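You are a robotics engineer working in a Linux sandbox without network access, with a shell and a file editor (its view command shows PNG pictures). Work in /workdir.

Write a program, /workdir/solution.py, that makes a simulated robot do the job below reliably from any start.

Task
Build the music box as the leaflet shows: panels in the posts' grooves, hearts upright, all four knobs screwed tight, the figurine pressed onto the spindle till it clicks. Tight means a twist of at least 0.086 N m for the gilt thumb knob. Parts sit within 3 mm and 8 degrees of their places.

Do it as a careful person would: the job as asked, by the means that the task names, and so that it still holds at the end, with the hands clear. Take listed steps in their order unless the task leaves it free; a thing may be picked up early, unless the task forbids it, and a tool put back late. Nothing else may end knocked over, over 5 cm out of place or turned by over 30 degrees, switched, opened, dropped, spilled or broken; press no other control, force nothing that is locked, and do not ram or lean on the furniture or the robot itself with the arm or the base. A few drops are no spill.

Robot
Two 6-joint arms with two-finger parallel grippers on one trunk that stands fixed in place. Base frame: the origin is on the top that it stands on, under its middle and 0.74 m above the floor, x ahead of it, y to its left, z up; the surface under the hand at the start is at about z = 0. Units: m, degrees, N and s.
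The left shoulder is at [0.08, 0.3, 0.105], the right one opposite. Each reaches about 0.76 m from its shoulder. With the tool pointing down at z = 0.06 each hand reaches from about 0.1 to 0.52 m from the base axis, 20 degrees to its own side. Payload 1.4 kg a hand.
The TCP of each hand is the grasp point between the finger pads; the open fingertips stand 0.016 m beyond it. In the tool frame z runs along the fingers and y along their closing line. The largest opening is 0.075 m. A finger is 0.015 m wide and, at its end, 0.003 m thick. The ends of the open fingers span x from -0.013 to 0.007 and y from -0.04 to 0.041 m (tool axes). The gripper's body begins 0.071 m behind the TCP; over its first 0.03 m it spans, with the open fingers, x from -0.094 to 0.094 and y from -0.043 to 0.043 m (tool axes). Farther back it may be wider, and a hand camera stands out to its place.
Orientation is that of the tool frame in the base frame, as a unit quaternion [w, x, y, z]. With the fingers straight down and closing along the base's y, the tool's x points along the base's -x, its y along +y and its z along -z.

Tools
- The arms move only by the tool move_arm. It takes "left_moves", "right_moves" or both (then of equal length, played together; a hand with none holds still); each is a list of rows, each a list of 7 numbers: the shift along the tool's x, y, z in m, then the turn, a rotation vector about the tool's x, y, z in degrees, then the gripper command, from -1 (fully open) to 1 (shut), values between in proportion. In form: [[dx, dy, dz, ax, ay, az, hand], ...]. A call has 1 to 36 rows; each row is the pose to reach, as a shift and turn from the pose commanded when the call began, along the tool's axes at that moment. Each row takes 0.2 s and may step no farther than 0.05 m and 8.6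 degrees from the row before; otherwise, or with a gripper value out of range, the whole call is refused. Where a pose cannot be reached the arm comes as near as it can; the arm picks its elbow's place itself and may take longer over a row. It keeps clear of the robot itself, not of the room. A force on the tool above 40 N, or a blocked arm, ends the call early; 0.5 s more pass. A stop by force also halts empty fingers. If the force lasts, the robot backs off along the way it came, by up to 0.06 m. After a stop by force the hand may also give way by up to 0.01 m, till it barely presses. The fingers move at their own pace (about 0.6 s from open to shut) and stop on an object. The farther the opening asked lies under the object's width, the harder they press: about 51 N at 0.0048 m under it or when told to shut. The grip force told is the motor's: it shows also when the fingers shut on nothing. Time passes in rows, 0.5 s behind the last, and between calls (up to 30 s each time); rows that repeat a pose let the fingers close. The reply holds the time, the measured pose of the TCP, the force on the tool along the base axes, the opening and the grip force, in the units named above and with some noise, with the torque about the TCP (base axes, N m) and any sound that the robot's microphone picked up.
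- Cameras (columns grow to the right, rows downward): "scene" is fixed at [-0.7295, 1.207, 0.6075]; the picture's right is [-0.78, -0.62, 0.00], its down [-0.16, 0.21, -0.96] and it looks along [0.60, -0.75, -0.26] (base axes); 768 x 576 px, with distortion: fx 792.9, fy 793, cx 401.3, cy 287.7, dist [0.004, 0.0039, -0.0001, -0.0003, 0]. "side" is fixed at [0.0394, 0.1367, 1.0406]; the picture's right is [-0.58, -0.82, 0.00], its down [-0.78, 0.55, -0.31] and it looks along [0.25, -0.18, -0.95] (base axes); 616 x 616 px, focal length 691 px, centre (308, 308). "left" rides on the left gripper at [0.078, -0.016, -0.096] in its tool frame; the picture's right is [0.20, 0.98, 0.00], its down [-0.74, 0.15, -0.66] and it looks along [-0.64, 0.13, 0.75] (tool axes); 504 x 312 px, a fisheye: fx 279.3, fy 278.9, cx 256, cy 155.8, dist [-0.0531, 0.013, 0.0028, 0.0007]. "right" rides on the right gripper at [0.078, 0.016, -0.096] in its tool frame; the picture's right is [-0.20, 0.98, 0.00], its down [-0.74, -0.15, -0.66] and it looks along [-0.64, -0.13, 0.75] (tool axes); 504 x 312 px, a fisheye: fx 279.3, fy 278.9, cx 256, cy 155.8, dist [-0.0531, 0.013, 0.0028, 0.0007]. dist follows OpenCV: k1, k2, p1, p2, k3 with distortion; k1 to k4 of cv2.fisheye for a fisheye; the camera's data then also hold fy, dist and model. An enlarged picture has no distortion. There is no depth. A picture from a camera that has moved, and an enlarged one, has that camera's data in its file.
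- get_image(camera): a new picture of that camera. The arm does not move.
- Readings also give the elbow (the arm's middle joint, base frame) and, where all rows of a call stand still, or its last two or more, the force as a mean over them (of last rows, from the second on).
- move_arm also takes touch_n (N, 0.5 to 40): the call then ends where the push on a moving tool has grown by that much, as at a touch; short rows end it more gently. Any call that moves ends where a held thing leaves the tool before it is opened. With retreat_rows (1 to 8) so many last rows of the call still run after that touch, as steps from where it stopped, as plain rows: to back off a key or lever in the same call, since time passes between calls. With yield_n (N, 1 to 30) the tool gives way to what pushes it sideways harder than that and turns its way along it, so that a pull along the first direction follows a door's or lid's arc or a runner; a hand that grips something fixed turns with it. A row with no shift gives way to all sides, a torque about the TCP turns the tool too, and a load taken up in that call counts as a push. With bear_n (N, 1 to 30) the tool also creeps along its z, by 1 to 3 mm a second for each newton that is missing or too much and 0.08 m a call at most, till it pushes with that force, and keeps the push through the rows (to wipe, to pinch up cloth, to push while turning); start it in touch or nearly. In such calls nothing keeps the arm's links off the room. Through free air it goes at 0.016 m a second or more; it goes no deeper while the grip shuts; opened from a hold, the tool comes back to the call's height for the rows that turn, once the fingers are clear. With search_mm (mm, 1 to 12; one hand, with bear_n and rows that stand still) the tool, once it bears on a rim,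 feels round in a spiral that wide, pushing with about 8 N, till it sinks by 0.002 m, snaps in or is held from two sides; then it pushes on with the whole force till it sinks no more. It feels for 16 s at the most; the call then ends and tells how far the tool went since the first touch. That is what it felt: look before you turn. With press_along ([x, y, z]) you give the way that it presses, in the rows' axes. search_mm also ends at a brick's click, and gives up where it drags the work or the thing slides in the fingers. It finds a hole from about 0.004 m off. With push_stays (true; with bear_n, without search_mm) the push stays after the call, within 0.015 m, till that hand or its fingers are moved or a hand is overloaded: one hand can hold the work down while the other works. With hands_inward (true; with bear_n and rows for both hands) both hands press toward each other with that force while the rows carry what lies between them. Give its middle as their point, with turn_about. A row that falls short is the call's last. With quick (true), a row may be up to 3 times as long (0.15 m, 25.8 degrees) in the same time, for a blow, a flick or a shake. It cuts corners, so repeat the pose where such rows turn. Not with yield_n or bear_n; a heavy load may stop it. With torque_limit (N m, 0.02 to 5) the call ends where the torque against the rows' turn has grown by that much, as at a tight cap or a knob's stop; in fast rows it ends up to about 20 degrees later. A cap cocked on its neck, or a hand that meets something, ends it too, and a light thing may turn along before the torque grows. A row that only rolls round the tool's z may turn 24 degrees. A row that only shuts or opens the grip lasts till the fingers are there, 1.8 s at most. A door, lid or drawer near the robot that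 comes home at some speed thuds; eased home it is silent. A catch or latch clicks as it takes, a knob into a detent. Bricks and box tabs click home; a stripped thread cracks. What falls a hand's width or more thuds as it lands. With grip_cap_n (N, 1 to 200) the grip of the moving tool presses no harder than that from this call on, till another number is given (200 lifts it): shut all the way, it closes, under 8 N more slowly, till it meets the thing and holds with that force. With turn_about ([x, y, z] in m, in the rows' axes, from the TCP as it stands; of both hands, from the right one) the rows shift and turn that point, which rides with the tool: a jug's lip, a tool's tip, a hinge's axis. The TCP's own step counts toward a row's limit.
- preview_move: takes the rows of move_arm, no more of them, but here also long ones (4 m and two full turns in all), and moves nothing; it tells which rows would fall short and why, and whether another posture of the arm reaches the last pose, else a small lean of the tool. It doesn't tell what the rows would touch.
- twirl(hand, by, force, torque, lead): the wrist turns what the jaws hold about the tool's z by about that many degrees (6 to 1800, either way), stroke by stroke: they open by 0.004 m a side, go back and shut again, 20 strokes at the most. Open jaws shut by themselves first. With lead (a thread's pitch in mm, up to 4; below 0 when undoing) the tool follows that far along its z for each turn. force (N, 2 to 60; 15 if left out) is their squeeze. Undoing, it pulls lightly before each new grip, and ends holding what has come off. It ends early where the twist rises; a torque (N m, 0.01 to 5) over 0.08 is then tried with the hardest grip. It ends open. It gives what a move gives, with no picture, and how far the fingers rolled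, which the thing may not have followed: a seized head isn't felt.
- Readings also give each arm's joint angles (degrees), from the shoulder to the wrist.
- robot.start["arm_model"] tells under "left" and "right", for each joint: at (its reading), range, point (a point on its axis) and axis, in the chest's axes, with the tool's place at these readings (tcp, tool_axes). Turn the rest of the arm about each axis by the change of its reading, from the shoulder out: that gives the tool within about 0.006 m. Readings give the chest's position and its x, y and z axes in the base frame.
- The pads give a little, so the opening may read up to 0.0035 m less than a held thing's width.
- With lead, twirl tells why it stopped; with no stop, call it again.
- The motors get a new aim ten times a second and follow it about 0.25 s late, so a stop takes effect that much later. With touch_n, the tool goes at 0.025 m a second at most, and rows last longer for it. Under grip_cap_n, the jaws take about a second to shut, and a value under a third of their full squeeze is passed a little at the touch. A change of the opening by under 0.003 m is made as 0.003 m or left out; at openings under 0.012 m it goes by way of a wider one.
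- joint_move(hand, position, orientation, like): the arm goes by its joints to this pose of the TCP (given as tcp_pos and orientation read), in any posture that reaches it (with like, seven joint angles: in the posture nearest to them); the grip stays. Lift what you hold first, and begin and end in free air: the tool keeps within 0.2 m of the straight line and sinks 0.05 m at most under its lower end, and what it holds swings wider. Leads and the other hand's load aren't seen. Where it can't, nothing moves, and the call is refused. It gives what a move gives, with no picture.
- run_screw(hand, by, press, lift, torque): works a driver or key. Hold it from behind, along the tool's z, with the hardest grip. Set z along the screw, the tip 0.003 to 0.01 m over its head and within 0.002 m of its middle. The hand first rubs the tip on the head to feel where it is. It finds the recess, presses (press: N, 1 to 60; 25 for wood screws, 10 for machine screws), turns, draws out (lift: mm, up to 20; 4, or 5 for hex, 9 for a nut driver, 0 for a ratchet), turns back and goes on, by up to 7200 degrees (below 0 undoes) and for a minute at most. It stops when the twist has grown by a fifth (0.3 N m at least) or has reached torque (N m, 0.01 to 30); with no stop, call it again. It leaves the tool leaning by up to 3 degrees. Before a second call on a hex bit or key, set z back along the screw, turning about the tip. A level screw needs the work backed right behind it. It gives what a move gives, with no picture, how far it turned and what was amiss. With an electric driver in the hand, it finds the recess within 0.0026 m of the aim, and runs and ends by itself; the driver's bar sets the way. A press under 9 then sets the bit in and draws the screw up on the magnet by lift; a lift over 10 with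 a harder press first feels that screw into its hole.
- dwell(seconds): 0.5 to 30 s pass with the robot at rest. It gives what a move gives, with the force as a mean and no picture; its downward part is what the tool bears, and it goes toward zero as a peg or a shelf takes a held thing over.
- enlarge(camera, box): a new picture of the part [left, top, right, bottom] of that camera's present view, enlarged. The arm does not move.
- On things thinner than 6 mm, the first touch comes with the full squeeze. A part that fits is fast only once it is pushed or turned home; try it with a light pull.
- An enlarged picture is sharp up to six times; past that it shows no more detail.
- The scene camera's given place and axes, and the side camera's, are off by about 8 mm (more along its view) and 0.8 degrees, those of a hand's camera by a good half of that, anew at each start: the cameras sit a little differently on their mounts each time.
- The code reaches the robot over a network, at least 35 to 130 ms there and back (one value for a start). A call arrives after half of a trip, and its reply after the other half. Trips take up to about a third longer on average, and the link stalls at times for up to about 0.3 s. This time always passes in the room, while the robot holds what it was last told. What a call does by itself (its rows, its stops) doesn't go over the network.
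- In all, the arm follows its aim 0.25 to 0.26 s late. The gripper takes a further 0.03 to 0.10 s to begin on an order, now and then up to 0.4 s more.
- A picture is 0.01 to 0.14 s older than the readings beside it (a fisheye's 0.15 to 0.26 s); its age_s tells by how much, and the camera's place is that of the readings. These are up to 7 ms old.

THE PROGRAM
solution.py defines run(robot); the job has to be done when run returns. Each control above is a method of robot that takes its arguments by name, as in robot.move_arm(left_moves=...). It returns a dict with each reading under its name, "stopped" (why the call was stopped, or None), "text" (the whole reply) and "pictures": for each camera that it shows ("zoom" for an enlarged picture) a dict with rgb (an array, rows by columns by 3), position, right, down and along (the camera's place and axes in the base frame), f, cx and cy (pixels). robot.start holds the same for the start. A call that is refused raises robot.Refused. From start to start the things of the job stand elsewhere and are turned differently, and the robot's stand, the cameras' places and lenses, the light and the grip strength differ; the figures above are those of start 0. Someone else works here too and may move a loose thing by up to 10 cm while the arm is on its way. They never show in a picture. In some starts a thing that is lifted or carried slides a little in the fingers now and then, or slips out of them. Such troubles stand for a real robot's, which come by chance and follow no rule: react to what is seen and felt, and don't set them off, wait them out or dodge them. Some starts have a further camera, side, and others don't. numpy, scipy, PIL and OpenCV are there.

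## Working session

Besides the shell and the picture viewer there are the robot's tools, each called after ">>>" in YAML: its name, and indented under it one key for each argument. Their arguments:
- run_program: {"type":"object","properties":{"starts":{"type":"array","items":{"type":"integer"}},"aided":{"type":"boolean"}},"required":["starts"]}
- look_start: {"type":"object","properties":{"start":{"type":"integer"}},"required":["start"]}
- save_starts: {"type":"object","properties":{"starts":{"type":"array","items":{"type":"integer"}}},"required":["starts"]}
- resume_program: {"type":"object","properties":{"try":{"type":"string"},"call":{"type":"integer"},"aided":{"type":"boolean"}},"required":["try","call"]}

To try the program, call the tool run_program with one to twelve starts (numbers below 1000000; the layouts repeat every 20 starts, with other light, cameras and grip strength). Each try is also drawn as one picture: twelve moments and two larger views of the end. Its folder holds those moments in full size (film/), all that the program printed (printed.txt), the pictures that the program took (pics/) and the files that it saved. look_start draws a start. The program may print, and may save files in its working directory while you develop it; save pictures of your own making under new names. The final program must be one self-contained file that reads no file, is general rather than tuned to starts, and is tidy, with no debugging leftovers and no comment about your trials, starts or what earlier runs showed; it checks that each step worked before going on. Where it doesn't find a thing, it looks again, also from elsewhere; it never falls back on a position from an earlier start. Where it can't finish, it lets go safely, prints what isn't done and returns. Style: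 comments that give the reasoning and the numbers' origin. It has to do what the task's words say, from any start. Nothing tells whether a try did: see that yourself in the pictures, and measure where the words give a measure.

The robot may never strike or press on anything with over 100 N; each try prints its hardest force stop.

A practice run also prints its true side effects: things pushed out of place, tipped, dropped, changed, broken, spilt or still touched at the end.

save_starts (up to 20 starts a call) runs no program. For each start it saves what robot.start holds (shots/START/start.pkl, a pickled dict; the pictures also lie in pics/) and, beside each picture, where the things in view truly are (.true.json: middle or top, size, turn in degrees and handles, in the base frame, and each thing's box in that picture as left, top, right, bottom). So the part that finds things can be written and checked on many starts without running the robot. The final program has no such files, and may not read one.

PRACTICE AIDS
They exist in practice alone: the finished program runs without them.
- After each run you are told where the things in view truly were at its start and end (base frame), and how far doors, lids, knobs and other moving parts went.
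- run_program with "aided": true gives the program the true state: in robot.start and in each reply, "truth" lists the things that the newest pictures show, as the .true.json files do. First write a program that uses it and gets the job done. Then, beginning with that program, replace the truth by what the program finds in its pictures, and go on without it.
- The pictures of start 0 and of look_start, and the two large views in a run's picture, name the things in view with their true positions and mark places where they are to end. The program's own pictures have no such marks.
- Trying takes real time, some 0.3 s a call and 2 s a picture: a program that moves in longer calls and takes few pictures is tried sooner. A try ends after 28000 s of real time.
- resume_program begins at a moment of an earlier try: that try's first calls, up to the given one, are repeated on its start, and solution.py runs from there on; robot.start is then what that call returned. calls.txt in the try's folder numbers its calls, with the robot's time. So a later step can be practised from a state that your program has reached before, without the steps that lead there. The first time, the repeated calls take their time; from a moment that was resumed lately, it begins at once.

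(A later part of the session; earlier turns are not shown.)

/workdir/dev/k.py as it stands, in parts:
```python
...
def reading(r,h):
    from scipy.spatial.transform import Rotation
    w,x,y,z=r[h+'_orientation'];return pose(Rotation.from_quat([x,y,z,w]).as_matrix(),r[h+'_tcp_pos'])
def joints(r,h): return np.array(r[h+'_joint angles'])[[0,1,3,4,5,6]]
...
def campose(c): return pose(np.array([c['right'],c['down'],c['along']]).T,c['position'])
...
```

```bash
cd /workdir
mkdir -p src; cat > src/a_base.py <<'EOF'
import itertools

import cv2
import numpy as np
from scipy.spatial import ConvexHull
from scipy.spatial.transform import Rotation

MM, DEG = 1e-3, np.pi / 180
EX, EY, EZ = np.eye(3)


class Trouble(Exception):
    """A step went wrong; the job looks again and repeats the step."""


# ---------------------------------------------------------------------------------------------
# Poses are 4 x 4 matrices; most helpers also take stacks of them.

def rot(v):
    v = np.asarray(v, float)
    return Rotation.from_rotvec(v.reshape(-1, 3)).as_matrix().reshape(v.shape[:-1] + (3, 3))


def rotvec(R):
    return Rotation.from_matrix(R.reshape(-1, 3, 3)).as_rotvec().reshape(R.shape[:-1])


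def pose(R=np.eye(3), p=(0, 0, 0)):
    R, p = np.asarray(R, float), np.asarray(p, float)
    T = np.zeros(np.broadcast_shapes(R.shape[:-2], p.shape[:-1]) + (4, 4))
    T[..., :3, :3], T[..., :3, 3], T[..., 3, 3] = R, p, 1
    return T


def spin(axis, angle, p=(0, 0, 0)):
    """The pose at p that is turned about axis number 0, 1 or 2."""
    T = pose(p=np.zeros(np.shape(angle) + (3,)) + p)
    i, j = (axis + 1) % 3, (axis + 2) % 3
    T[..., i, i] = T[..., j, j] = np.cos(angle)
    T[..., j, i] = np.sin(angle)
    T[..., i, j] = -T[..., j, i]
    return T


def inv(T):
    R = np.swapaxes(T[..., :3, :3], -1, -2)
    return pose(R, -(R @ T[..., :3, 3:])[..., 0])


def apply(T, points):
    return points @ np.swapaxes(T[..., :3, :3], -1, -2) + T[..., None, :3, 3]


def moved(T, shift):
    return pose(p=shift) @ T


def nudged(T, d):
    """T shifted by d[:3] and turned about its own origin by d[3:], both in the outer axes."""
    return pose(rot(d[..., 3:]) @ T[..., :3, :3], T[..., :3, 3] + d[..., :3])


def gap(A, B):
    """The d for which nudged(A, d) is B."""
    turn = rotvec(B[..., :3, :3] @ np.swapaxes(A[..., :3, :3], -1, -2))
    return np.concatenate([B[..., :3, 3] - A[..., :3, 3], turn], -1)


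def norm(v):
    return np.linalg.norm(v, axis=-1)


def unit(v):
    return v / np.maximum(norm(v), 1e-12)[..., None]


def angle_between(a, b):
    return np.arccos(np.clip((unit(a) * unit(b)).sum(-1), -1, 1))


def spread(shift, turn):
    """Six standard deviations of a pose from one for the shift and one for the turn."""
    return np.repeat([shift, turn], 3)

EOF
cat > src/b_view.py <<'EOF'

# ---------------------------------------------------------------------------------------------
# The readings are degrees off, but the project board carries a 10 mm grid from which a picture
# tells its camera's place to about 0.1 mm. So the world frame is the board's: the origin lies on
# the table under the board's middle (where the plinth is fixed), x points away from the robot.

MAT_Z = 18 * MM
MAT_HALF = np.array([160, 420]) * MM
PITCH = 10 * MM
# How boldly each grid line is printed (0 to 9), from -150 to 150 mm in x and from -410 to 410 mm
# in y. The pattern tells the lines apart.
BOLDNESS = [np.array([int(c) for c in text], float) for text in (
    '9555595555955559555595555955559',
    '29685295863947749368492685925868146780367812588214783147803684125951148521386213876'[:83])]


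def sample(image, uv, mode=cv2.INTER_LINEAR):
    """The image's values at pixel positions of any shape; zero outside."""
    flat = np.clip(uv.reshape(-1, 2), -9, 4000).astype(np.float32)
    padded = np.pad(flat, ((0, 1024 - len(flat) % 1024), (0, 0))).reshape(-1, 1024, 2)
    values = cv2.remap(image, padded, None, mode).reshape((-1,) + image.shape[2:])
    return values[:len(flat)].reshape(uv.shape[:-1] + image.shape[2:])


class View:
    """An undistorted picture and its camera's pose T in the world (z along the view)."""

    def __init__(self, picture, T):
        self.rgb = np.ascontiguousarray(picture['rgb'][..., :3], np.uint8)
        self.f = picture['f']
        self.centre = np.array([picture['cx'], picture['cy']]) - 0.5
        self.size = np.array(self.rgb.shape[1::-1])
        self.T = T
        self.information = None
        self.hand = None
        self.soft = cv2.GaussianBlur(self.rgb.astype(np.float32), (0, 0), 0.8)
        r, g, b = np.moveaxis(self.soft + 4, -1, 0)
        self.blue = ((b > 1.1 * r) & (b > 1.03 * g) & (b > 35)).astype(np.uint8)
        self.light = np.log(self.rgb[..., :2].astype(np.float32).sum(2) + 10)

    @property
    def eye(self):
        return self.T[:3, 3]

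    def project(self, points):
        local = (points - self.eye) @ self.T[:3, :3]
        return local[..., :2] / np.maximum(local[..., 2:], 1e-4) * self.f + self.centre

    def inside(self, uv, border=2):
        return ((uv >= border) & (uv <= self.size - 1 - border)).all(-1)

    def rays(self, uv):
        """Directions through pixels, in the camera's axes."""
        return np.concatenate([(uv - self.centre) / self.f, np.ones(uv.shape[:-1] + (1,))], -1)

    def on_level(self, uv, z):
        d = self.rays(np.asarray(uv, float)) @ self.T[:3, :3].T
        return self.eye + d * ((z - self.eye[2]) / np.minimum(d[..., 2:], -1e-3))


def grid_points(view):
    """Points on thin bright lines in the blue: rays, normals of their lines' planes, weights."""
    g = cv2.GaussianBlur(view.light, (0, 0), 1.1 if view.f < 650 else 1.8)
    d1, d2 = np.float32([[-0.5, 0, 0.5]]), np.float32([[1, -2, 1]])
    gx, gy, xx, yy = (cv2.filter2D(g, -1, k) for k in (d1, d1.T, d2, d2.T))
    xy = cv2.filter2D(gx, -1, d1.T)
    root = np.hypot(xx - yy, 2 * xy)
    across, along = (xx + yy - root) / 2, (xx + yy + root) / 2
    angle = 0.5 * np.arctan2(2 * xy, xx - yy) + np.pi / 2
    n = np.stack([np.cos(angle), np.sin(angle)], -1)
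    to_crest = n * (-(gx * n[..., 0] + gy * n[..., 1]) / np.minimum(across, -1e-9))[..., None]
    mask = cv2.erode(view.blue, np.ones((5, 5), np.uint8), borderValue=0) > 0
    mask &= (across < (-0.004 if view.f < 650 else -0.002)) & (abs(along) < -0.4 * across)
    mask &= (abs(to_crest) < 0.55).all(-1)
    rays = view.rays(np.argwhere(mask)[:, ::-1] + to_crest[mask].astype(float))
    tangents = np.c_[-n[mask][:, 1], n[mask][:, 0], np.zeros(len(rays))]
    return rays, unit(np.cross(rays, tangents)), np.minimum(-across[mask], 0.04).astype(float)


def line_axes(planes, R):
    """Per point: the world axis that is constant along its line, and the misfit of that."""
    tilt = abs(planes @ R.T)[:, :2]
    return tilt.argmax(1), tilt.min(1)


def grid_rotation(view, rays, planes, weight):
    """The camera's rotation that makes the lines run along x and y."""
    R = view.T[:3, :3]
    for scale in (0.25, 0.15, 0.1, 0.07, 0.05, 0.035, 0.025):
        run = np.eye(3)[1 - line_axes(planes, R)[0]]
        e, J = (planes @ R.T * run).sum(1), np.cross(planes @ R.T, run)
        w = weight / (1 + (e / scale) ** 2) ** 2
        R = rot(-np.linalg.solve(J.T @ (J * w[:, None]) + 1e-4 * np.eye(3), J.T @ (w * e))) @ R
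    # One pixel's direction is biased by a degree or two; connected pieces of line are not.
    axis, misfit = line_axes(planes, R)
    pixel = np.round(rays[:, :2] * view.f + view.centre).astype(int)
    piece = np.zeros(len(rays), int)
    for a in (0, 1):
        mine = (axis == a) & (misfit < 0.12)
        image = np.zeros(view.blue.shape, np.uint8)
        image[pixel[mine, 1], pixel[mine, 0]] = 1
        piece[mine] = 2 * cv2.connectedComponents(image)[1][pixel[mine, 1], pixel[mine, 0]] + a
    keep = (piece > 0) & (np.bincount(piece)[piece] >= 6)
    rays, across, weight, piece = unit(rays[keep]), np.eye(3)[axis[keep]], weight[keep], piece[keep]

    def mean(x):
        return (np.bincount(piece, x) / np.maximum(np.bincount(piece), 1))[piece]

    for _ in range(6 if keep.sum() > 100 else 0):
        d = rays @ R.T
        a, z = (d * across).sum(1), -d[:, 2]
        J = np.cross(d, (across * z[:, None] + EZ * a[:, None]) / (a * a + z * z)[:, None])
        terms = np.stack([t - mean(t) for t in (np.arctan2(a, z), *J.T)], 1)
        terms *= np.hypot(a, z)[:, None] * view.f
        e, J = terms[:, 0], terms[:, 1:]
        w = weight / (1 + mean(e * e) / 0.2 ** 2) ** 2
        R = rot(-np.linalg.solve(J.T @ (J * w[:, None]) + np.eye(3), J.T @ (w * e))) @ R
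    return R


def grid_position(view, R, rays, planes, weight):
    """The camera's height from the lines' spacing, and its x and y up to whole squares."""
    axis, misfit = line_axes(planes, R)
    d = rays @ R.T
    slope = d[:, :2] / np.maximum(-d[:, 2:], 1e-3)
    w = weight * (misfit < 0.12) * np.exp(-norm(slope - np.median(slope, 0)) ** 2 / 0.18)
    heights = (view.eye[2] - MAT_Z) * np.linspace(0.8, 1.2, 161)
    waves = [np.exp(2j * np.pi / PITCH * np.outer(heights, slope[axis == a, a])) @ w[axis == a]
             for a in (0, 1)]
    best = (abs(waves[0]) + abs(waves[1])).argmax()
    phase = -np.angle([waves[0][best], waves[1][best]]) / (2 * np.pi) * PITCH
    return np.r_[phase + np.round((view.eye[:2] - phase) / PITCH) * PITCH, heights[best] + MAT_Z]


def grid_refine(view, T, rays, planes, weight):
    """Fits the camera to the nearest grid lines. Gives the pose and its information matrix, or
    None where the lines do not fit."""
    axis, misfit = line_axes(planes, T[:3, :3])
    keep = (misfit < 0.12) & ((unit(rays) @ T[2, :3]) < -0.35)
    if keep.sum() < 300:
        return None
    rays, across, weight = rays[keep], np.eye(3)[axis[keep]], weight[keep]
    weight = weight / weight.mean()
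    off_middle = norm(unit(rays) - unit(np.median(rays, 0)))
    start, stay = T, np.diag(spread(4 * MM, 1 * DEG) ** -2.0)
    for reach, scale in ((0.25, 2.5), (0.3, 1.5), (0.4, 1), (0.6, 0.6), (3, 0.4), (3, 0.3), (3, 0.3)):
        d, height = rays @ T[:3, :3].T, T[2, 3] - MAT_Z
        a, own = (d * across).sum(1), across @ T[:3, 3]
        line = np.round((own - height * a / d[:, 2]) / PITCH) * PITCH
        n = across * height + EZ * (line - own)[:, None]
        # Residuals in units of 1/350 rad (a pixel of a wide picture), whatever the zoom.
        to_pixels = 350 / norm((n @ T[:3, :3])[:, :2])
        e = (n * d).sum(1) * to_pixels
        J = np.c_[-across[:, :2] * d[:, 2:], a, np.cross(d, n)] * to_pixels[:, None]
        w = weight / (1 + (e / scale) ** 2) ** 2 * np.exp(-(off_middle / reach) ** 2 / 2)
        # Neighbouring points share their errors: about a hundred count as one with 0.3 px.
        H = J.T @ (J * w[:, None]) / 9
        T = nudged(T, -np.linalg.solve(H + stay, J.T @ (w * e) / 9 + stay @ gap(start, T)))
    good = abs(e) < 0.5
    enough = min(good @ across[:, 0], good @ across[:, 1]) > 80
    return (T, H) if enough and np.average(good, weights=weight) > 0.65 else None


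def grid_squares(view, T, doubt):
    """Shifts T by the whole squares that best suit the lines' boldness, the board's outline and
    the expected place, which is good to about `doubt`."""
    expected, view.T = view.T, T
    shifts = np.arange(-25, 26)
    lines = np.arange(-70, 71)
    clean = cv2.erode(view.blue, np.ones((3, 3), np.uint8))
    score = []
    for a in (0, 1):
        points = np.zeros((len(lines), len(lines), 7, 3)) + MAT_Z
        points[..., a] = lines[:, None, None] * PITCH + np.array([-4, -3, -0.8, 0, 0.8, 3, 4]) * MM
        points[..., 1 - a] = (lines[:, None] + 0.5) * PITCH
        uv = view.project(points)
        ok = sample(clean, uv, cv2.INTER_NEAREST).all(2) & (norm(uv[:, :, 0] - uv[:, :, -1]) > 7)
        contrast = sample(view.light, uv) @ np.array([-3, -3, 4, 4, 4, -3, -3])
        seen = np.flatnonzero(ok.sum(1) >= 3)
        bold = np.array([np.median(contrast[i, ok[i]]) for i in seen])
        pattern = np.pad(BOLDNESS[a], 100)
        s = -0.5 * ((T[a, 3] + shifts * PITCH - expected[a, 3]) / doubt) ** 2
        for k, shift in enumerate(shifts if len(seen) >= 5 else ()):
            printed = pattern[lines[seen] + shift + len(pattern) // 2]
            likeness = unit(bold - bold.mean()) @ unit(printed - printed.mean())
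            s[k] -= min(len(seen), 16) / 2 * np.log(1.05 - max(likeness, 0) ** 2)
        # Blue beyond the board's edge, or none shortly before it, speaks against a shift.
        points[..., a] += PITCH / 2
        uv = view.project(points[:, :, 3])
        blue = sample(view.blue, uv, cv2.INTER_NEAREST).sum(1) >= 3
        on_board = abs((lines + 0.5 + shifts[:, None]) * PITCH) < MAT_HALF[a]
        near_blue = view.inside(uv)[:, sample(clean, uv, cv2.INTER_NEAREST).any(0)].sum(1) >= 6
        score.append(s - 2.0 * (~on_board @ (1.0 * blue)) - 1.0 * (on_board @ (1.0 * (near_blue & ~blue))))
    view.T = expected
    return moved(T, [shifts[s.argmax()] * PITCH for s in score] + [0])


def locate(view, doubt):
    """Replaces the view's expected camera pose by the measured one, if the grid is seen well."""
    points = grid_points(view)
    if len(points[0]) < 400:
        return False
    found = grid_refine(view, view.T, *points) if doubt < 2 * MM else None
    if found is None:
        R = grid_rotation(view, *points)
        found = grid_refine(view, pose(R, grid_position(view, R, *points)), *points)
        if found is None:
            return False
        found = grid_squares(view, found[0], max(doubt, 3 * MM)), found[1]
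    if norm(found[0][:3, 3] - view.eye) > 4 * doubt + 4 * MM:
        return False
    view.T, view.information = found
    return True

EOF
cd dev; cat > t9.py <<'EOF'
s="-41:0.26/-0.58 -40:1.55/-0.18 -39:1.03/0.18 -38:1.42/0.10 -37:0.89/-0.06 -36:0.37/-0.21 -35:1.53/-0.17 -34:0.86/0.33 -33:1.34/0.11 -32:1.02/-0.02 -31:0.51/-0.14 -30:1.53/-0.30 -29:0.69/0.28 -28:1.23/0.12 -27:1.15/0.02 -26:0.64/-0.14 -25:1.43/-0.31 -24:0.53/0.39 -23:1.09/0.20 -22:1.29/0.03 -21:0.72/-0.04 -20:1.43/-0.22 -19:0.40/0.45 -18:0.93/0.25 -17:1.40/0.06 -16:0.87/-0.08 -15:1.44/-0.21 -14:0.28/0.39 -13:0.77/0.30 -12:1.29/0.14 -11:0.98/-0.03 -10:1.41/-0.19 -9:0.16/0.12 -8:0.65/0.24 -7:1.17/0.08 -6:1.08/-0.06 -5:1.34/-0.21 -4:0.08/-0.73 -3:0.50/0.25 -2:0.99/0.17 -1:1.21/0.06 0:1.37/-0.15 1:0.19/-0.21 2:0.35/0.34 3:0.88/0.21 4:1.30/0.04 5:1.31/-0.14 6:0.32/-0.29 7:0.24/0.49 8:0.75/0.23 9:1.24/0.07 10:1.35/-0.10 11:0.44/-0.26 12:0.14/0.18 13:0.59/0.19 14:1.10/0.08 15:1.33/-0.07 16:0.59/-0.22 17:0.08/0.10 18:0.48/0.33 19:0.98/0.16 20:1.33/-0.05 21:0.69/-0.19 22:0.19/-0.28 23:0.37/0.20 24:0.89/0.05 25:1.46/-0.15 26:0.78/-0.26 27:0.27/-0.81 28:0.16/-0.08 29:0.67/0.05 30:1.29/-0.04 31:0.88/-0.12 32:0.41/-0.25 33:0.15/1.41 34:0.56/0.44 35:1.26/0.04 36:0.97/0.11 37:0.58/-0.03 38:0.09/-0.22 39:0.48/0.37 40:1.33/-0.04 41:1.17/0.01"
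t=''.join('%d'%min(9,round(float(x.split(':')[1].split('/')[0])*6)) for x in s.split());print(t,len(t))
import re
f='/workdir/src/b_view.py';c=open(f).read();c=re.sub(r"'2968\d+'\[:83\]","'"+t+"'",c);open(f,'w').write(c)
EOF
python3 t9.py
cat > /workdir/build.py <<'EOF'
import glob,sys,re
final=len(sys.argv)>1 and sys.argv[1]=='final'
src=''.join(open(f).read() for f in sorted(glob.glob('/workdir/src/*.py')))
if final:
    src=''.join(l for l in src.splitlines(True) if not l.rstrip().endswith('# DEV'))
    open('/workdir/solution.py','w').write(src.rstrip()+'\n')
else:
    open('/workdir/dev/lib.py','w').write(src)
    extra=''.join(open(f).read() for f in sys.argv[1:])
    open('/workdir/solution.py','w').write(src+'\n'+extra)
EOF
cd ..; python3 build.py; cd dev; cat > t10.py <<'EOF'
from lib import *
import pickle,time
np.set_printoptions(precision=2,suppress=True,linewidth=170)
tr=pickle.load(open('true.pkl','rb'));Ls=[pickle.load(open(f'/workdir/runs/004_start{run}/log.pkl','rb')) for run in (0,1)]
rng=np.random.default_rng(0);bad=0;t0=time.time()
for run,i,T,C in tr:
    c=Ls[run][i][3]
    v=View(c,moved(C,[*rng.uniform(-.1,.1,2),0]));ok=locate(v,0.1);g=gap(T,v.T)
    v2=View(c,nudged(T,rng.normal(size=6)*spread(0.7*MM,0.2*DEG)));ok2=locate(v2,0.001);g2=gap(T,v2.T)
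    if not ok or not ok2 or norm(g[:3])>0.5*MM or norm(g2[:3])>0.5*MM: print(run,i,ok,g[:3]*1000,g[3:]/DEG,ok2,g2[:3]*1000)
    elif i%12==0: print('ok',g[:3]*1000,np.sqrt(np.diag(np.linalg.inv(v.information)))/spread(MM,DEG))
print((time.time()-t0)/len(tr))
EOF
python3 t10.py
```

```text
29695295863947749378492685925868147680367812588214783147840368412595214852138631387 83
ok [-0.01 -0.01 -0.04] [0.14 0.21 0.19 0.04 0.05 0.03]
ok [ 0.02 -0.   -0.  ] [0.2  0.19 0.11 0.04 0.05 0.02]
0 17 True [  0.15 150.03   0.17] [-0.01  0.06 -0.  ] True [-0.02 -0.04 -0.03]
ok [0.05 0.04 0.  ] [0.21 0.23 0.27 0.06 0.05 0.03]
ok [0.05 0.01 0.08] [0.21 0.25 0.25 0.05 0.07 0.04]
0 62 True [ 0.18 -0.29  0.47] [0.05 0.1  0.03] True [-0.01 -0.04  0.01]
ok [-0.03  0.27 -0.13] [0.19 0.42 0.32 0.1  0.08 0.05]
ok [-0.01  0.08  0.  ] [0.25 0.34 0.13 0.08 0.06 0.02]
1 17 True [  0.12 289.97   0.14] [0.   0.05 0.01] True [-0.    0.   -0.01]
ok [ 0.01  0.06 -0.05] [0.24 0.21 0.26 0.06 0.07 0.03]
1 54 True [   0.04 -100.      0.05] [ 0.    0.02 -0.  ] True [-0.02 -0.   -0.01]
1 56 True [   0.02 -100.01    0.05] [ 0.    0.01 -0.  ] True [-0.01 -0.04  0.01]
1 60 True [  0.06 -99.96   0.06] [-0.    0.02 -0.01] True [ 0.    0.02 -0.05]
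1 62 True [0.27 0.14 0.41] [-0.    0.11 -0.03] True [0.02 0.02 0.05]
0.14765043925213558
```

```bash
cd /workdir/dev; cat > t11.py <<'EOF'
import lib,k
from lib import *
import pickle,time
np.set_printoptions(precision=2,suppress=True,linewidth=170)
tr=pickle.load(open('true.pkl','rb'));Ls=[pickle.load(open(f'/workdir/runs/004_start{run}/log.pkl','rb')) for run in (0,1)]
cens=[(0.345,-0.07),(0.345,0.03)]
for run,h,rng in ((0,'right',range(24,42)),(1,'left',range(66,84))):
    T0=None
    for i in rng:
        hh,cmd,r,c=Ls[run][i];C=k.campose(c);v=View(c,moved(C,[-cens[run][0],-cens[run][1],0]));ok=locate(v,0.012)
        q=(k.ik(h,k.reading(r,h))+k.joints(r,h))/2
        E=inv(k.fk(h,q))@C if T0 is None else E
        qt=k.ik(h,moved(v.T,[*cens[run],0])@inv(E))
        if T0 is None: T0=(q,qt,C,v.T)
        print(ok,'read',q-T0[0],'true-read',qt-T0[1]-(q-T0[0]),'cmd-read',k.ik(h,cmd)-q,'cam',(v.T[:3,3]-T0[3][:3,3])*1000)
EOF
python3 t11.py
```

```text
True read [0. 0. 0. 0. 0. 0.] true-read [0. 0. 0. 0. 0. 0.] cmd-read [ 0.16  1.08 -1.57  1.03 -0.72 -0.65] cam [0. 0. 0.]
True read [-0.01  0.24 -0.33  0.09 -0.   -0.06] true-read [ 0.02  0.   -0.    0.03 -0.01  0.03] cmd-read [ 0.08  1.04 -1.48  0.98 -0.74 -0.68] cam [0.81 0.48 0.16]
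True read [-0.05  0.5  -0.72  0.28 -0.03 -0.21] true-read [ 0.07 -0.05  0.08 -0.05  0.02  0.03] cmd-read [ 0.03  0.97 -1.33  0.85 -0.72 -0.62] cam [1.65 0.71 0.4 ]
True read [ 0.04  0.47 -0.73  0.31 -0.01 -0.22] true-read [-0.01 -0.01  0.03 -0.05 -0.01  0.05] cmd-read [ 0.03  0.8  -1.08  0.77 -0.73 -0.52] cam [1.7  0.79 0.54]
True read [ 0.05  0.49 -0.82  0.33 -0.01 -0.21] true-read [-0.01 -0.02  0.09 -0.08 -0.02  0.03] cmd-read [ 0.11  0.6  -0.75  0.69 -0.72 -0.44] cam [1.73 0.88 0.6 ]
True read [ 0.08  0.49 -0.83  0.34 -0.01 -0.25] true-read [-0.01 -0.    0.07 -0.07 -0.02  0.07] cmd-read [ 0.18  0.4  -0.5   0.64 -0.7  -0.3 ] cam [1.72 1.02 0.63]
True read [ 0.17  0.51 -0.84  0.33 -0.   -0.21] true-read [-0.08 -0.02  0.05 -0.05 -0.03  0.03] cmd-read [ 0.22  0.5  -0.65  0.69 -0.69 -0.21] cam [1.7  1.16 0.7 ]
True read [ 0.2   0.53 -0.92  0.34 -0.05 -0.18] true-read [-0.07 -0.02  0.08 -0.05  0.01 -0.  ] cmd-read [ 0.33  0.62 -0.73  0.71 -0.62 -0.1 ] cam [1.69 1.32 0.77]
True read [ 0.26  0.52 -0.93  0.35 -0.05 -0.12] true-read [-0.08 -0.01  0.07 -0.07  0.01 -0.06] cmd-read [ 0.41  0.75 -0.88  0.73 -0.61 -0.03] cam [1.62 1.54 0.82]
True read [ 0.27  0.52 -0.98  0.36 -0.05 -0.16] true-read [-0.06 -0.    0.09 -0.05 -0.   -0.02] cmd-read [ 0.26  0.62 -0.66  0.68 -0.63 -0.12] cam [1.59 1.66 0.92]
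True read [ 0.28  0.49 -0.97  0.33 -0.03 -0.15] true-read [-0.05  0.04  0.06 -0.02 -0.03 -0.03] cmd-read [ 0.11  0.53 -0.52  0.69 -0.67 -0.27] cam [1.57 1.77 0.95]
True read [ 0.19  0.47 -0.94  0.3  -0.09 -0.19] true-read [0.06 0.07 0.   0.02 0.03 0.01] cmd-read [ 0.06  0.43 -0.39  0.68 -0.63 -0.37] cam [1.58 1.84 1.02]
True read [ 0.2   0.52 -0.96  0.31 -0.09 -0.18] true-read [ 0.06  0.03 -0.02  0.03  0.02 -0.  ] cmd-read [ 0.06  0.39 -0.62  0.9  -0.63 -0.37] cam [1.63 1.91 1.1 ]
True read [ 0.2   0.55 -1.05  0.61 -0.07 -0.18] true-read [ 0.05  0.02  0.03 -0.02 -0.01 -0.02] cmd-read [ 0.05  0.39 -0.79  0.84 -0.65 -0.38] cam [1.17 1.59 1.57]
True read [ 0.22  0.6  -1.16  0.89 -0.05 -0.21] true-read [ 0.04 -0.04  0.1  -0.07 -0.03  0.02] cmd-read [ 0.03  0.36 -0.94  0.79 -0.66 -0.34] cam [0.67 1.33 2.1 ]
True read [ 0.22  0.62 -1.24  0.9  -0.05 -0.21] true-read [ 0.04 -0.06  0.16 -0.09 -0.04  0.01] cmd-read [ 0.03  0.32 -0.6   0.54 -0.66 -0.35] cam [0.71 1.38 2.16]
True read [ 0.25  0.62 -1.24  0.88 -0.11 -0.23] true-read [ 0.02 -0.05  0.13 -0.06  0.01  0.03] cmd-read [ 0.    0.3  -0.35  0.33 -0.6  -0.33] cam [0.74 1.42 2.22]
True read [ 0.26  0.62 -1.23  0.87 -0.11 -0.22] true-read [ 0.02 -0.04  0.13 -0.05  0.    0.01] cmd-read [-0.    0.27 -0.1   0.11 -0.61 -0.33] cam [0.74 1.45 2.2 ]
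True read [0. 0. 0. 0. 0. 0.] true-read [0. 0. 0. 0. 0. 0.] cmd-read [ 0.4   1.26 -1.35  0.8  -0.64 -0.84] cam [0. 0. 0.]
True read [ 0.02  0.35 -0.3   0.12  0.03 -0.09] true-read [-0.   -0.04  0.03 -0.06 -0.04 -0.05] cmd-read [ 0.29  1.1  -1.29  0.73 -0.68 -0.85] cam [ 0.97 -0.42 -0.24]
True read [-0.01  0.34 -0.43  0.09 -0.01 -0.17] true-read [ 0.04 -0.01  0.04 -0.03 -0.02 -0.06] cmd-read [ 0.24  1.31 -1.4   0.8  -0.65 -0.85] cam [ 1.31 -0.47  0.04]
True read [ 0.01  0.37 -0.49  0.12 -0.01 -0.22] true-read [ 0.03  0.    0.   -0.02 -0.02 -0.02] cmd-read [ 0.3   1.09 -1.1   0.73 -0.64 -0.72] cam [ 1.46 -0.64  0.18]
True read [ 0.02  0.38 -0.52  0.14 -0.01 -0.2 ] true-read [ 0.04 -0.03  0.03 -0.07 -0.02 -0.04] cmd-read [ 0.38  0.88 -0.83  0.67 -0.63 -0.64] cam [ 1.45 -0.73  0.2 ]
True read [ 0.03  0.38 -0.53  0.15 -0.   -0.19] true-read [ 0.06  0.01 -0.02 -0.04 -0.03 -0.05] cmd-read [ 0.46  0.69 -0.58  0.61 -0.62 -0.56] cam [ 1.47 -0.9   0.28]
True read [ 0.12  0.39 -0.58  0.14 -0.   -0.21] true-read [-0.01  0.    0.02 -0.04 -0.04 -0.04] cmd-read [ 0.23  0.55 -0.37  0.58 -0.64 -0.68] cam [ 1.45 -0.98  0.31]
True read [ 0.12  0.39 -0.58  0.14 -0.   -0.26] true-read [ 0.    0.01  0.   -0.02 -0.05  0.  ] cmd-read [ 0.09  0.43 -0.21  0.55 -0.66 -0.77] cam [ 1.47 -1.04  0.36]
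True read [ 0.05  0.39 -0.58  0.14 -0.01 -0.28] true-read [ 0.08  0.01  0.   -0.02 -0.06  0.01] cmd-read [ 0.02  0.3  -0.06  0.52 -0.67 -0.89] cam [ 1.42 -1.02  0.36]
True read [ 0.12  0.39 -0.58  0.14 -0.   -0.26] true-read [ 0.02  0.02 -0.01 -0.01 -0.07 -0.02] cmd-read [ 0.09  0.43 -0.21  0.55 -0.66 -0.77] cam [ 1.43 -1.04  0.39]
True read [ 0.13  0.4  -0.59  0.14 -0.   -0.25] true-read [ 0.03  0.02  0.   -0.01 -0.07 -0.03] cmd-read [ 0.23  0.55 -0.36  0.58 -0.64 -0.64] cam [ 1.4  -1.11  0.36]
True read [ 0.16  0.4  -0.58  0.13 -0.   -0.27] true-read [ 0.01  0.03 -0.02 -0.   -0.09 -0.02] cmd-read [ 0.33  0.67 -0.53  0.62 -0.62 -0.48] cam [ 1.38 -1.18  0.34]
True read [ 0.17  0.46 -0.6   0.19  0.   -0.27] true-read [ 0.02 -0.03 -0.01 -0.07 -0.09 -0.03] cmd-read [ 0.32  0.64 -0.76  0.79 -0.62 -0.49] cam [ 1.34 -1.25  0.38]
True read [ 0.24  0.48 -0.67  0.25  0.   -0.25] true-read [-0.03 -0.03  0.03 -0.11 -0.1  -0.05] cmd-read [ 0.25  0.64 -0.94  0.97 -0.63 -0.51] cam [ 1.37 -1.38  0.43]
True read [ 0.24  0.41 -0.62  0.36 -0.02 -0.25] true-read [ 0.    0.05 -0.08  0.02 -0.09 -0.06] cmd-read [ 0.26  0.73 -1.26  1.09 -0.61 -0.51] cam [ 0.87 -1.16  0.89]
True read [ 0.25  0.43 -0.65  0.38 -0.07 -0.29] true-read [ 0.02  0.05 -0.09  0.01 -0.04 -0.01] cmd-read [ 0.25  0.68 -0.97  0.84 -0.55 -0.46] cam [ 0.88 -1.3   0.97]
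True read [ 0.2   0.48 -0.78  0.43 -0.14 -0.28] true-read [ 0.08  0.    0.01 -0.04  0.02 -0.03] cmd-read [ 0.3   0.61 -0.58  0.55 -0.48 -0.47] cam [ 0.94 -1.37  1.03]
True read [ 0.22  0.48 -0.76  0.42 -0.14 -0.31] true-read [ 0.07  0.02 -0.04 -0.01  0.02 -0.01] cmd-read [ 0.27  0.59 -0.35  0.33 -0.48 -0.44] cam [ 0.94 -1.44  1.1 ]
```

```bash
cd /workdir; cat > src/c_arm.py <<'EOF'

# ---------------------------------------------------------------------------------------------
# The arms. Lengths and limits are those of robot.start["arm_model"], whose third joint is a dummy.

REAL_JOINTS = [0, 1, 3, 4, 5, 6]
LOW = np.array([-148, -88, 2, -88, 2, -118]) * DEG
HIGH = np.array([173, 118, 175, 88, 178, 118]) * DEG
UPPER_ARM, FOREARM, WRIST = 0.264, np.array([-0.06, 0, 0.245]), 0.074
HAND = np.array([0.044, 0, 0.1663])  # the TCP from the wrist's middle: it is off the roll axis
FULL_OPENING = 75 * MM
ROW_TIME = 0.2
# Per joint, from comparing commands, readings and pictures: how far the aim must lead before
# friction lets go (a first guess, then learnt), half the backlash, and the wrist's extra lag.
FRICTION = np.array([0.35, 1.0, 1.3, 0.85, 0.7, 0.7]) * DEG
BACKLASH = np.array([0.12, 0, 0, 0.04, 0.08, 0.08]) * DEG
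EXTRA_LAG = np.array([0, 0, 0, 0.12, 0.12, 0.12])
# What is calibrated at each start, with its standard deviation: the base's place and turn, the
# joints' zeros, their sag under the hand's weight, their scale, and the camera's mount.
UNKNOWNS = np.r_[0.15, 0.15, 6 * MM, 1 * DEG, 1 * DEG, 8 * DEG, 0, np.full(5, 2.5 * DEG),
                 np.array([0, 2, 3, 3, 6, 10]) * DEG, np.full(6, 0.4 * DEG), spread(4 * MM, 0.6 * DEG)]
BASE, ZERO, SAG, SCALE, MOUNT = slice(0, 6), slice(6, 12), slice(12, 18), slice(18, 24), slice(24, 30)
MID_POSTURE = np.array([0, 20, 80, 50, 90, 0]) * DEG
DOWN = np.diag([-1.0, 1, -1, 1])  # fingers down, closing along y


def links(side, q):
    """The six links' frames and the tool's, from the foot of the first joint."""
    steps = [spin(2, side * q[..., 0], (0, 0, 0.105)), spin(1, q[..., 1], (0.02, 0, 0)),
             spin(1, q[..., 2], (0, 0, UPPER_ARM)), spin(1, q[..., 3], FOREARM),
             spin(0, side * (q[..., 4] - np.pi / 2), (0, 0, WRIST)), spin(2, side * q[..., 5]),
             pose(p=HAND)]
    return list(itertools.accumulate(steps, np.matmul))


def joint_axes(side, frames):
    return np.stack([f[..., :3, a] * s for f, a, s in
                     zip(frames, (2, 1, 1, 1, 0, 2), (side, 1, 1, 1, side, side))], -2)


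def jacobian(side, frames, point):
    """Rows: how the point shifts and the tool turns with each joint."""
    axes = joint_axes(side, frames)
    arms = point[..., None, :] - np.stack([f[..., :3, 3] for f in frames[:6]], -2)
    return np.concatenate([np.cross(axes, arms), axes], -1)


def joints_for(side, T):
    """Closed-form joint angles for a tool pose; a pose out of reach gives a straight elbow."""
    wrist = T[..., :3, 3] - T[..., :3, :3] @ HAND
    heading = np.arctan2(wrist[..., 1], wrist[..., 0])
    M = spin(2, -heading) @ T
    pitch = np.arctan2(M[..., 0, 2], M[..., 2, 2])
    x = norm(wrist[..., :2]) - 0.02 - WRIST * np.sin(pitch)
    z = wrist[..., 2] - 0.105 - WRIST * np.cos(pitch)
    length = norm(FOREARM)
    bend = np.arccos(np.clip((x * x + z * z - UPPER_ARM ** 2 - length ** 2) / (2 * UPPER_ARM * length), -1, 1))
    shoulder = np.arctan2(x, z) - np.arctan2(length * np.sin(bend), UPPER_ARM + length * np.cos(bend))
    elbow = bend - np.arctan2(FOREARM[0], FOREARM[2])
    return np.stack([side * heading, shoulder, elbow, (pitch - shoulder - elbow + np.pi) % (2 * np.pi) - np.pi,
                     np.pi / 2 - side * np.arcsin(np.clip(M[..., 1, 2], -1, 1)),
                     side * np.arctan2(M[..., 1, 0], M[..., 1, 1])], -1)


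def slack(q):
    """The least distance to a joint's end. The elbow is straight at 14 degrees, and near that the
    arm cannot be steered, so 30 degrees count as its end."""
    return np.minimum(np.minimum(q - LOW, HIGH - q).min(-1), q[..., 2] - 30 * DEG)


def camera_pose(picture):
    R = np.array([picture['right'], picture['down'], picture['along']], float).T
    return pose(Rotation.from_matrix(R).as_matrix(), picture['position'])


class Arm:
    """One arm: calibrates itself from its pictures and moves to true world poses."""

    def __init__(self, robot, name):
        self.robot, self.name = robot, name
        self.side = 1 if name == 'right' else -1
        self.foot = pose(p=(0.06, -0.3 * self.side, 0))
        self.lens = robot.start['pictures'][name]
        self.x = np.zeros(len(UNKNOWNS))
        self.x[:3] = self.foot[:3, 3] - (0.32, -0.05, 0)  # the board lies ahead, between the arms
        self.x_first = self.x.copy()
        self.covariance = np.diag(UNKNOWNS ** 2)
        self.samples = []
        self.fix = None
        self.link = None
        self.read(robot.start)
        self.mount = inv(self.read_pose) @ camera_pose(self.lens)
        self.aim, self.aim_known = self.motor.copy(), False
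        self.lead = {1: FRICTION.copy(), -1: -FRICTION}
        self.opening = FULL_OPENING
        self.grip_cap = None
        self.held = None

    def read(self, reply):
        """Takes in a reply. The joint angles and the tool's pose are rounded in different ways,
        so together they tell the motors' angles best."""
        w, x, y, z = reply[self.name + '_orientation']
        self.read_pose = pose(Rotation.from_quat([x, y, z, w]).as_matrix(), reply[self.name + '_tcp_pos'])
        q = np.array(reply[self.name + '_joint angles'])[REAL_JOINTS] * DEG
        frames = links(self.side, q)
        weight = 1 / spread(0.12 * MM, 0.045 * DEG)
        J = jacobian(self.side, frames, frames[6][:3, 3]) * weight
        miss = gap(self.foot @ frames[6], self.read_pose) * weight
        self.motor = q + np.linalg.solve(J @ J.T + np.eye(6) / (0.04 * DEG) ** 2, J @ miss)
        self.link = np.clip(self.motor if self.link is None else self.link,
                            self.motor - BACKLASH, self.motor + BACKLASH)
        self.width = reply[self.name + '_gripper_width']
        self.force = np.array(reply.get(self.name + '_mean force', reply[self.name + '_ft_force']))

    # ----- the calibrated model

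    def bend(self, q, x):
        """True less read joint angles."""
        frames = links(self.side, q)
        lever = -jacobian(self.side, frames, frames[5][..., :3, 3] + 0.07 * frames[5][..., :3, 2])[..., 2]
        return x[..., ZERO] + x[..., SAG] * lever + x[..., SCALE] * np.sin(q - MID_POSTURE)

    def frames(self, q, x=None):
        x = self.x if x is None else x
        base = nudged(np.eye(4), x[..., BASE])
        return [base @ f for f in links(self.side, q + self.bend(q, x))]

    def camera_on_tool(self, x=None):
        return nudged(self.mount, (self.x if x is None else x)[..., MOUNT])

    def local_fix(self, near):
        """What the model missed in the last picture; it fades over some centimetres."""
        if self.fix is None:
            return np.zeros(6)
        away = gap(self.fix[0], near) / spread(80 * MM, 25 * DEG)
        return self.fix[1] * np.exp(-(away * away).sum(-1, keepdims=True))

    def tool(self, q=None):
        T = self.frames(self.link if q is None else q)[6]
        return nudged(T, self.local_fix(T))

    def solve(self, T):
        """The joint readings at which the tool truly is at T."""
        true = joints_for(self.side, inv(nudged(np.eye(4), self.x[BASE])) @ nudged(T, -self.local_fix(T)))
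        return true - self.bend(true - self.bend(true - self.x[ZERO], self.x), self.x)

    def calibrate(self, extra=None):
        """Least squares over the located pictures. `extra` gives further whitened residuals."""
        self.extra = extra or getattr(self, 'extra', None)
        chosen = self.samples[:12] + self.samples[12:][-40:]
        q, seen, whiten = (np.array(part) for part in zip(*chosen))
        free = np.flatnonzero(UNKNOWNS)
        for _ in range(3 if len(chosen) < 6 else 1):
            xs = np.tile(self.x, (len(free) + 1, 1))
            xs[np.arange(len(free)) + 1, free] += 1e-5
            cameras = self.frames(q, xs[:, None])[6] @ self.camera_on_tool(xs[:, None])
            r = (whiten @ gap(seen, cameras)[..., None])[..., 0]
            r = (r / np.sqrt(1 + (norm(r[0]) / 6) ** 2 * (len(chosen) > 5))[:, None]).reshape(len(xs), -1)
            r = np.c_[r, (xs - self.x_first)[:, free] / UNKNOWNS[free]]
            if self.extra:
                r = np.c_[r, self.extra(self.camera_on_tool(xs))]
            J = (r[1:] - r[0]) / 1e-5
            self.covariance[np.ix_(free, free)] = covariance = np.linalg.inv(J @ J.T)
            self.x[free] -= covariance @ J @ r[0]

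    def doubt(self):
        """How far off the camera's predicted place may be."""
        xs = self.x + np.eye(len(self.x)) * 1e-5
        places = (self.frames(self.link, xs)[6] @ self.camera_on_tool(xs))[:, :3, 3]
        J = (places - (self.frames(self.link)[6] @ self.camera_on_tool())[:3, 3]) / 1e-5
        return np.sqrt(np.linalg.eigvalsh(J.T @ self.covariance @ J)[-1] + (0.5 * MM) ** 2)

    def look(self, point=None, radius=None):
        """A located picture: a wide one, or one of what lies within `radius` of a world point."""
        expected = self.tool() @ self.camera_on_tool()
        middle, half = np.array([0.0, -0.3]), 0.85
        if point is not None:
            local = apply(inv(expected), np.array([point]))[0]
            middle = np.clip(local[:2] / max(local[2], 0.02), (-0.7, -0.55), (0.7, 0.5))
            half = np.clip(radius * norm(local) / max(local[2], 0.02) ** 2, 0.2, 0.85)
        # The box is given in the fisheye's pixels; its width sets the square that comes back.
        ends = middle + np.array([[-half, 0], [0, 0], [half, 0]])
        theta = np.arctan(norm(ends))
        bent = theta * (1 + sum(k * theta ** (2 * i + 2) for i, k in enumerate(self.lens['dist'])))
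        uv = unit(ends) * bent[:, None] * self.lens['f'] + (self.lens['cx'], self.lens['cy'])
        height, width = self.lens['rgb'].shape[:2]
        row = int(np.clip(uv[1, 1], 12, height - 12))
        box = [int(max(uv[0, 0], 0)), row - 10, int(min(uv[2, 0], width)), row + 10]
        view = View(self.robot.enlarge(camera=self.name, box=box)['pictures']['zoom'], expected)
        view.hand = self
        if locate(view, self.doubt()):
            # The model is good to about 0.4 mm and 0.1 degrees; the picture adds its own doubt.
            model = np.diag(spread(0.35 * MM, 0.09 * DEG) ** 2)
            noise = np.linalg.inv(view.information + 1e-3 * np.eye(6))
            self.samples.append((self.link.copy(), view.T, np.linalg.cholesky(np.linalg.inv(model + noise)).T))
            self.calibrate()
            plain = self.frames(self.link)[6]
            camera = plain @ self.camera_on_tool()
            view.T = nudged(camera, 4 * model @ np.linalg.solve(4 * model + noise, gap(camera, view.T)))
            self.fix = plain, gap(plain, view.T @ inv(self.camera_on_tool()))
        view.tool, view.width = self.tool(), self.width
        DEV.saw(view, expected)  # DEV
        return view

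    # ----- moving

    def send(self, aims, opening=None, **options):
        """Plays rows of commanded joint angles. Gives the reason for a stop, or None."""
        if opening is not None:
            self.opening = opening
        aims = np.clip(np.reshape(aims, (-1, 6)), LOW + 0.3 * DEG, HIGH - 0.3 * DEG)
        # Rows may be 50 mm and 8.6 degrees long; longer ones are split.
        chain = np.vstack([self.aim, aims])
        poses = links(self.side, chain)[6]
        steps = gap(poses[:-1], poses[1:])
        parts = np.ceil(np.maximum(norm(steps[:, :3]) / 0.044, norm(steps[:, 3:]) / (7.6 * DEG)) + 1e-6)
        aims = np.vstack([np.linspace(a, b, int(n) + 1)[1:] for a, b, n in zip(chain, aims, parts)])
        for first in range(0, len(aims), 36):
            batch = aims[first:first + 36]
            local = inv(links(self.side, self.aim)[6]) @ links(self.side, batch)[6]
            rows = np.c_[local[:, :3, 3], rotvec(local[:, :3, :3]) / DEG,
                         np.full(len(batch), np.clip(1 - 2 * self.opening / FULL_OPENING, -1, 1))]
            reply = self.robot.move_arm(**{self.name + '_moves': rows.tolist()}, **options)
            self.read(reply)
            self.reply = reply
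            self.aim = batch[-1].copy()
            if reply['stopped']:
                self.lose_aim()
                return reply['stopped']
        return None

    def lose_aim(self):
        """After a stop the command is somewhere near the arm; regain_aim settles it."""
        self.aim, self.aim_known = self.motor.copy(), False

    def regain_aim(self):
        """In free air: one absolute move, to where the arm is, makes the command known again."""
        if not self.aim_known:
            T = self.foot @ links(self.side, self.aim)[6]
            x, y, z, w = Rotation.from_matrix(T[:3, :3]).as_quat()
            like = np.insert(self.aim / DEG, 2, 0)
            try:
                self.read(self.robot.joint_move(hand=self.name, position=T[:3, 3].tolist(),
                                                orientation=[w, x, y, z], like=like.tolist()))
                self.aim_known = True
            except self.robot.Refused:
                pass

    def follow(self, path, rest=2, learn=True, **options):
        """Takes the links through rows of joint angles. Each joint's aim leads it by its friction
        and backlash in the way it is going, and the wrist's also by its lag."""
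        path = np.vstack([self.link, np.reshape(path, (-1, 6))])
        aims, way, anchor = [], np.zeros(6), self.link.copy()
        for before, q in zip(path, path[1:]):
            going = abs(q - anchor) > 0.02 * DEG
            way, anchor = np.where(going, np.sign(q - anchor), way), np.where(going, q, anchor)
            lead = np.where(way > 0, self.lead[1], self.lead[-1]) + way * BACKLASH
            # A joint that is to stand still is eased off, or it would creep.
            steady = np.where(way == 0, self.motor + 0.6 * (self.aim - self.motor), q + lead)
            aims.append(steady + (q - before) * EXTRA_LAG / ROW_TIME)
        stopped = self.send(aims + [steady] * rest, **options)
        if not stopped:
            self.link = np.clip(self.link - way * BACKLASH * (abs(self.motor - path[-2]) > 4 * BACKLASH),
                                self.motor - BACKLASH, self.motor + BACKLASH)
            for sign in (1, -1) if learn and rest and self.aim_known else ():
                needed = sign * np.clip(sign * (self.aim - self.motor), 0.2 * FRICTION, 2.2 * FRICTION)
                self.lead[sign] = np.where(way == sign, needed, self.lead[sign])
        return stopped

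    def line(self, T, speed, start=None):
        """Rows of joint angles that take the tool straight to T."""
        start = self.tool() if start is None else start
        d = gap(start, T)
        rows = int(np.ceil(max(norm(d[:3]), 0.15 * norm(d[3:])) / (speed * ROW_TIME) + 1e-6))
        return self.solve(nudged(start, d * np.linspace(0, 1, rows + 1)[1:, None]))

    def miss(self, T, point):
        """How far a point that rides with the tool is from where it would be at T, and the turn."""
        now = self.tool()
        return apply(T, point[None])[0] - apply(now, point[None])[0], gap(now, T)[3:]

    def settle(self, T, within=0.5 * MM, point=np.zeros(3), turn=0.6 * DEG, tries=6):
        """Corrects from the readings till a point on the tool is where it belongs."""
        for left in range(tries, -1, -1):
            shift, twist = self.miss(T, point)
            if norm(shift) < within and norm(twist) < turn:
                return True
            if not left:
                return False
            frames = self.frames(self.link)
            J = jacobian(self.side, frames, apply(frames[6], point[None])[0])
            step = self.solve(T) - self.link
            # The wrist is slow and sticky: small errors of it are made up by the big joints.
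            step[3:] *= abs(step[3:]) > 0.45 * turn
            step[:3] = np.linalg.solve(J[:3, :3].T, shift - step[3:] @ J[3:, :3])
            step[:3] *= abs(step[:3]) * norm(J[:3, :3]) > 0.25 * within
            if self.follow(self.link + step, rest=1 + int(step[3:].any())):
                return False

    def fingers(self, opening, cap=None):
        """Moves the fingers alone; the call lasts till they are there."""
        options = {} if cap in (None, self.grip_cap) else {'grip_cap_n': cap}
        self.grip_cap = cap or self.grip_cap
        return self.send([self.aim], opening, **options)

EOF
cat > src/z_dev.py <<'EOF'
import pickle, time  # DEV
np.set_printoptions(precision=2, suppress=True, linewidth=200)  # DEV
class Dev:  # DEV
    views = []  # DEV
    on = False  # DEV
    def saw(self, view, expected):  # DEV
        d = gap(expected, view.T)  # DEV
        view.n = len(self.views)  # DEV
        self.views.append(dict(f=view.f, cx=view.centre[0] + .5, cy=view.centre[1] + .5, T=view.T, tool=view.tool, width=view.width, hand=view.hand.name, located=view.information is not None, link=view.hand.link.copy(), x=view.hand.x.copy(), mount=view.hand.camera_on_tool(), surprise=d))  # DEV
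        if self.on: pickle.dump(self.views, open('views.pkl', 'wb'))  # DEV
    def log(self, *a):  # DEV
        if self.on: print('[%d]' % len(self.views), *a)  # DEV
DEV = Dev()  # DEV
EOF
cat > dev/x1.py <<'EOF'
def go(arm,T,speed=25*DEG):
    q=arm.solve(T); assert slack(q)>1*DEG,(q/DEG)
    n=int(np.ceil(max(abs(q-arm.link).max()/(speed*ROW_TIME),1)))
    s=arm.follow(np.linspace(arm.link,q,n+1)[1:])
    if s: print('STOP',s)
def at(p,yaw=0,tilt=0,toward=0):
    return pose(p=p)@spin(2,toward*DEG)@spin(1,-tilt*DEG)@spin(2,(yaw-toward)*DEG)@DOWN
def run(robot):
    DEV.on=True
    arms={n:Arm(robot,n) for n in ('left','right')};L,R=arms['left'],arms['right']
    for a in (L,R):
        a.regain_aim(); v=a.look(); print(a.name,v.information is not None,a.x[:3]*1000,a.doubt()*1000)
    cen=np.array([0.345,-0.07,0])
    for a in (L,R):
        s=a.side
        for p,yaw,tilt in (((0.30,-0.33*s,0.14),-60*s,0),((0.25,-0.25*s,0.15),40*s,10),((0.33,-0.2*s,0.15),100*s,15),((0.25,-0.15*s,0.15),-20*s,-0),((0.3,-0.3*s,0.17),0,25),((0.33,-0.3*s,0.12),0,-3)):
            T=at(np.array(p)-cen,yaw,tilt,np.degrees(np.arctan2(p[1]+0.3*s,p[0]-0.06)))
            if slack(a.solve(T))<2*DEG: print('skip');continue
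            go(a,T); m=a.miss(T,np.zeros(3)); v=a.look(); d=DEV.views[-1]['surprise']
            print(a.name,v.information is not None,'f',v.f,'surprise',d[:3]*1000,d[3:]/DEG,'doubt %.1f'%(a.doubt()*1000),'miss',m[0]*1000,m[1]/DEG)
        print(a.x[:3]*1000,a.x[3:24]/DEG,a.x[24:27]*1000,a.x[27:]/DEG)
        for w in (75,40,20,0):
            a.fingers(w*MM); a.look(apply(a.tool(),np.array([[0,0,-0.01]]))[0],0.05 if w>30 else 0.03)
        a.fingers(75*MM)
    rng=np.random.default_rng(0)
    for a in (R,):
        pt=np.array([0,0,0.04])
        for k in range(8):
            T=at(np.array([0.3,-0.15,0.13])+rng.uniform(-1,1,3)*[.04,.04,.005]-cen,rng.uniform(-30,90),5,30)
            go(a,moved(T,[0,0,0.012])); a.follow(a.line(T,0.02)); out=[]
            for it in range(6):
                m=a.miss(T,pt); out.append('%.2f/%.2f'%(norm(m[0])*1000,norm(m[1])/DEG))
                if a.settle(T,0.25*MM,pt,tries=0): break
                a.settle(T,0.25*MM,pt,tries=1)
            v=a.look(apply(T,pt[None])[0],0.06);m=a.miss(T,pt)
            print(out,'f',v.f,v.information is not None,'true miss',m[0]*1000,m[1]/DEG)
            T2=moved(T,[0,0,-0.004]);a.follow(a.line(T2,0.01),rest=1);m=a.miss(T2,pt);a.look(apply(T,pt[None])[0],0.06);m2=a.miss(T2,pt);print('    down 4',m[0]*1000,m2[0]*1000,a.lead[1]/DEG,a.lead[-1]/DEG)
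EOF
python3 build.py dev/x1.py
```

```text
(no output)
```

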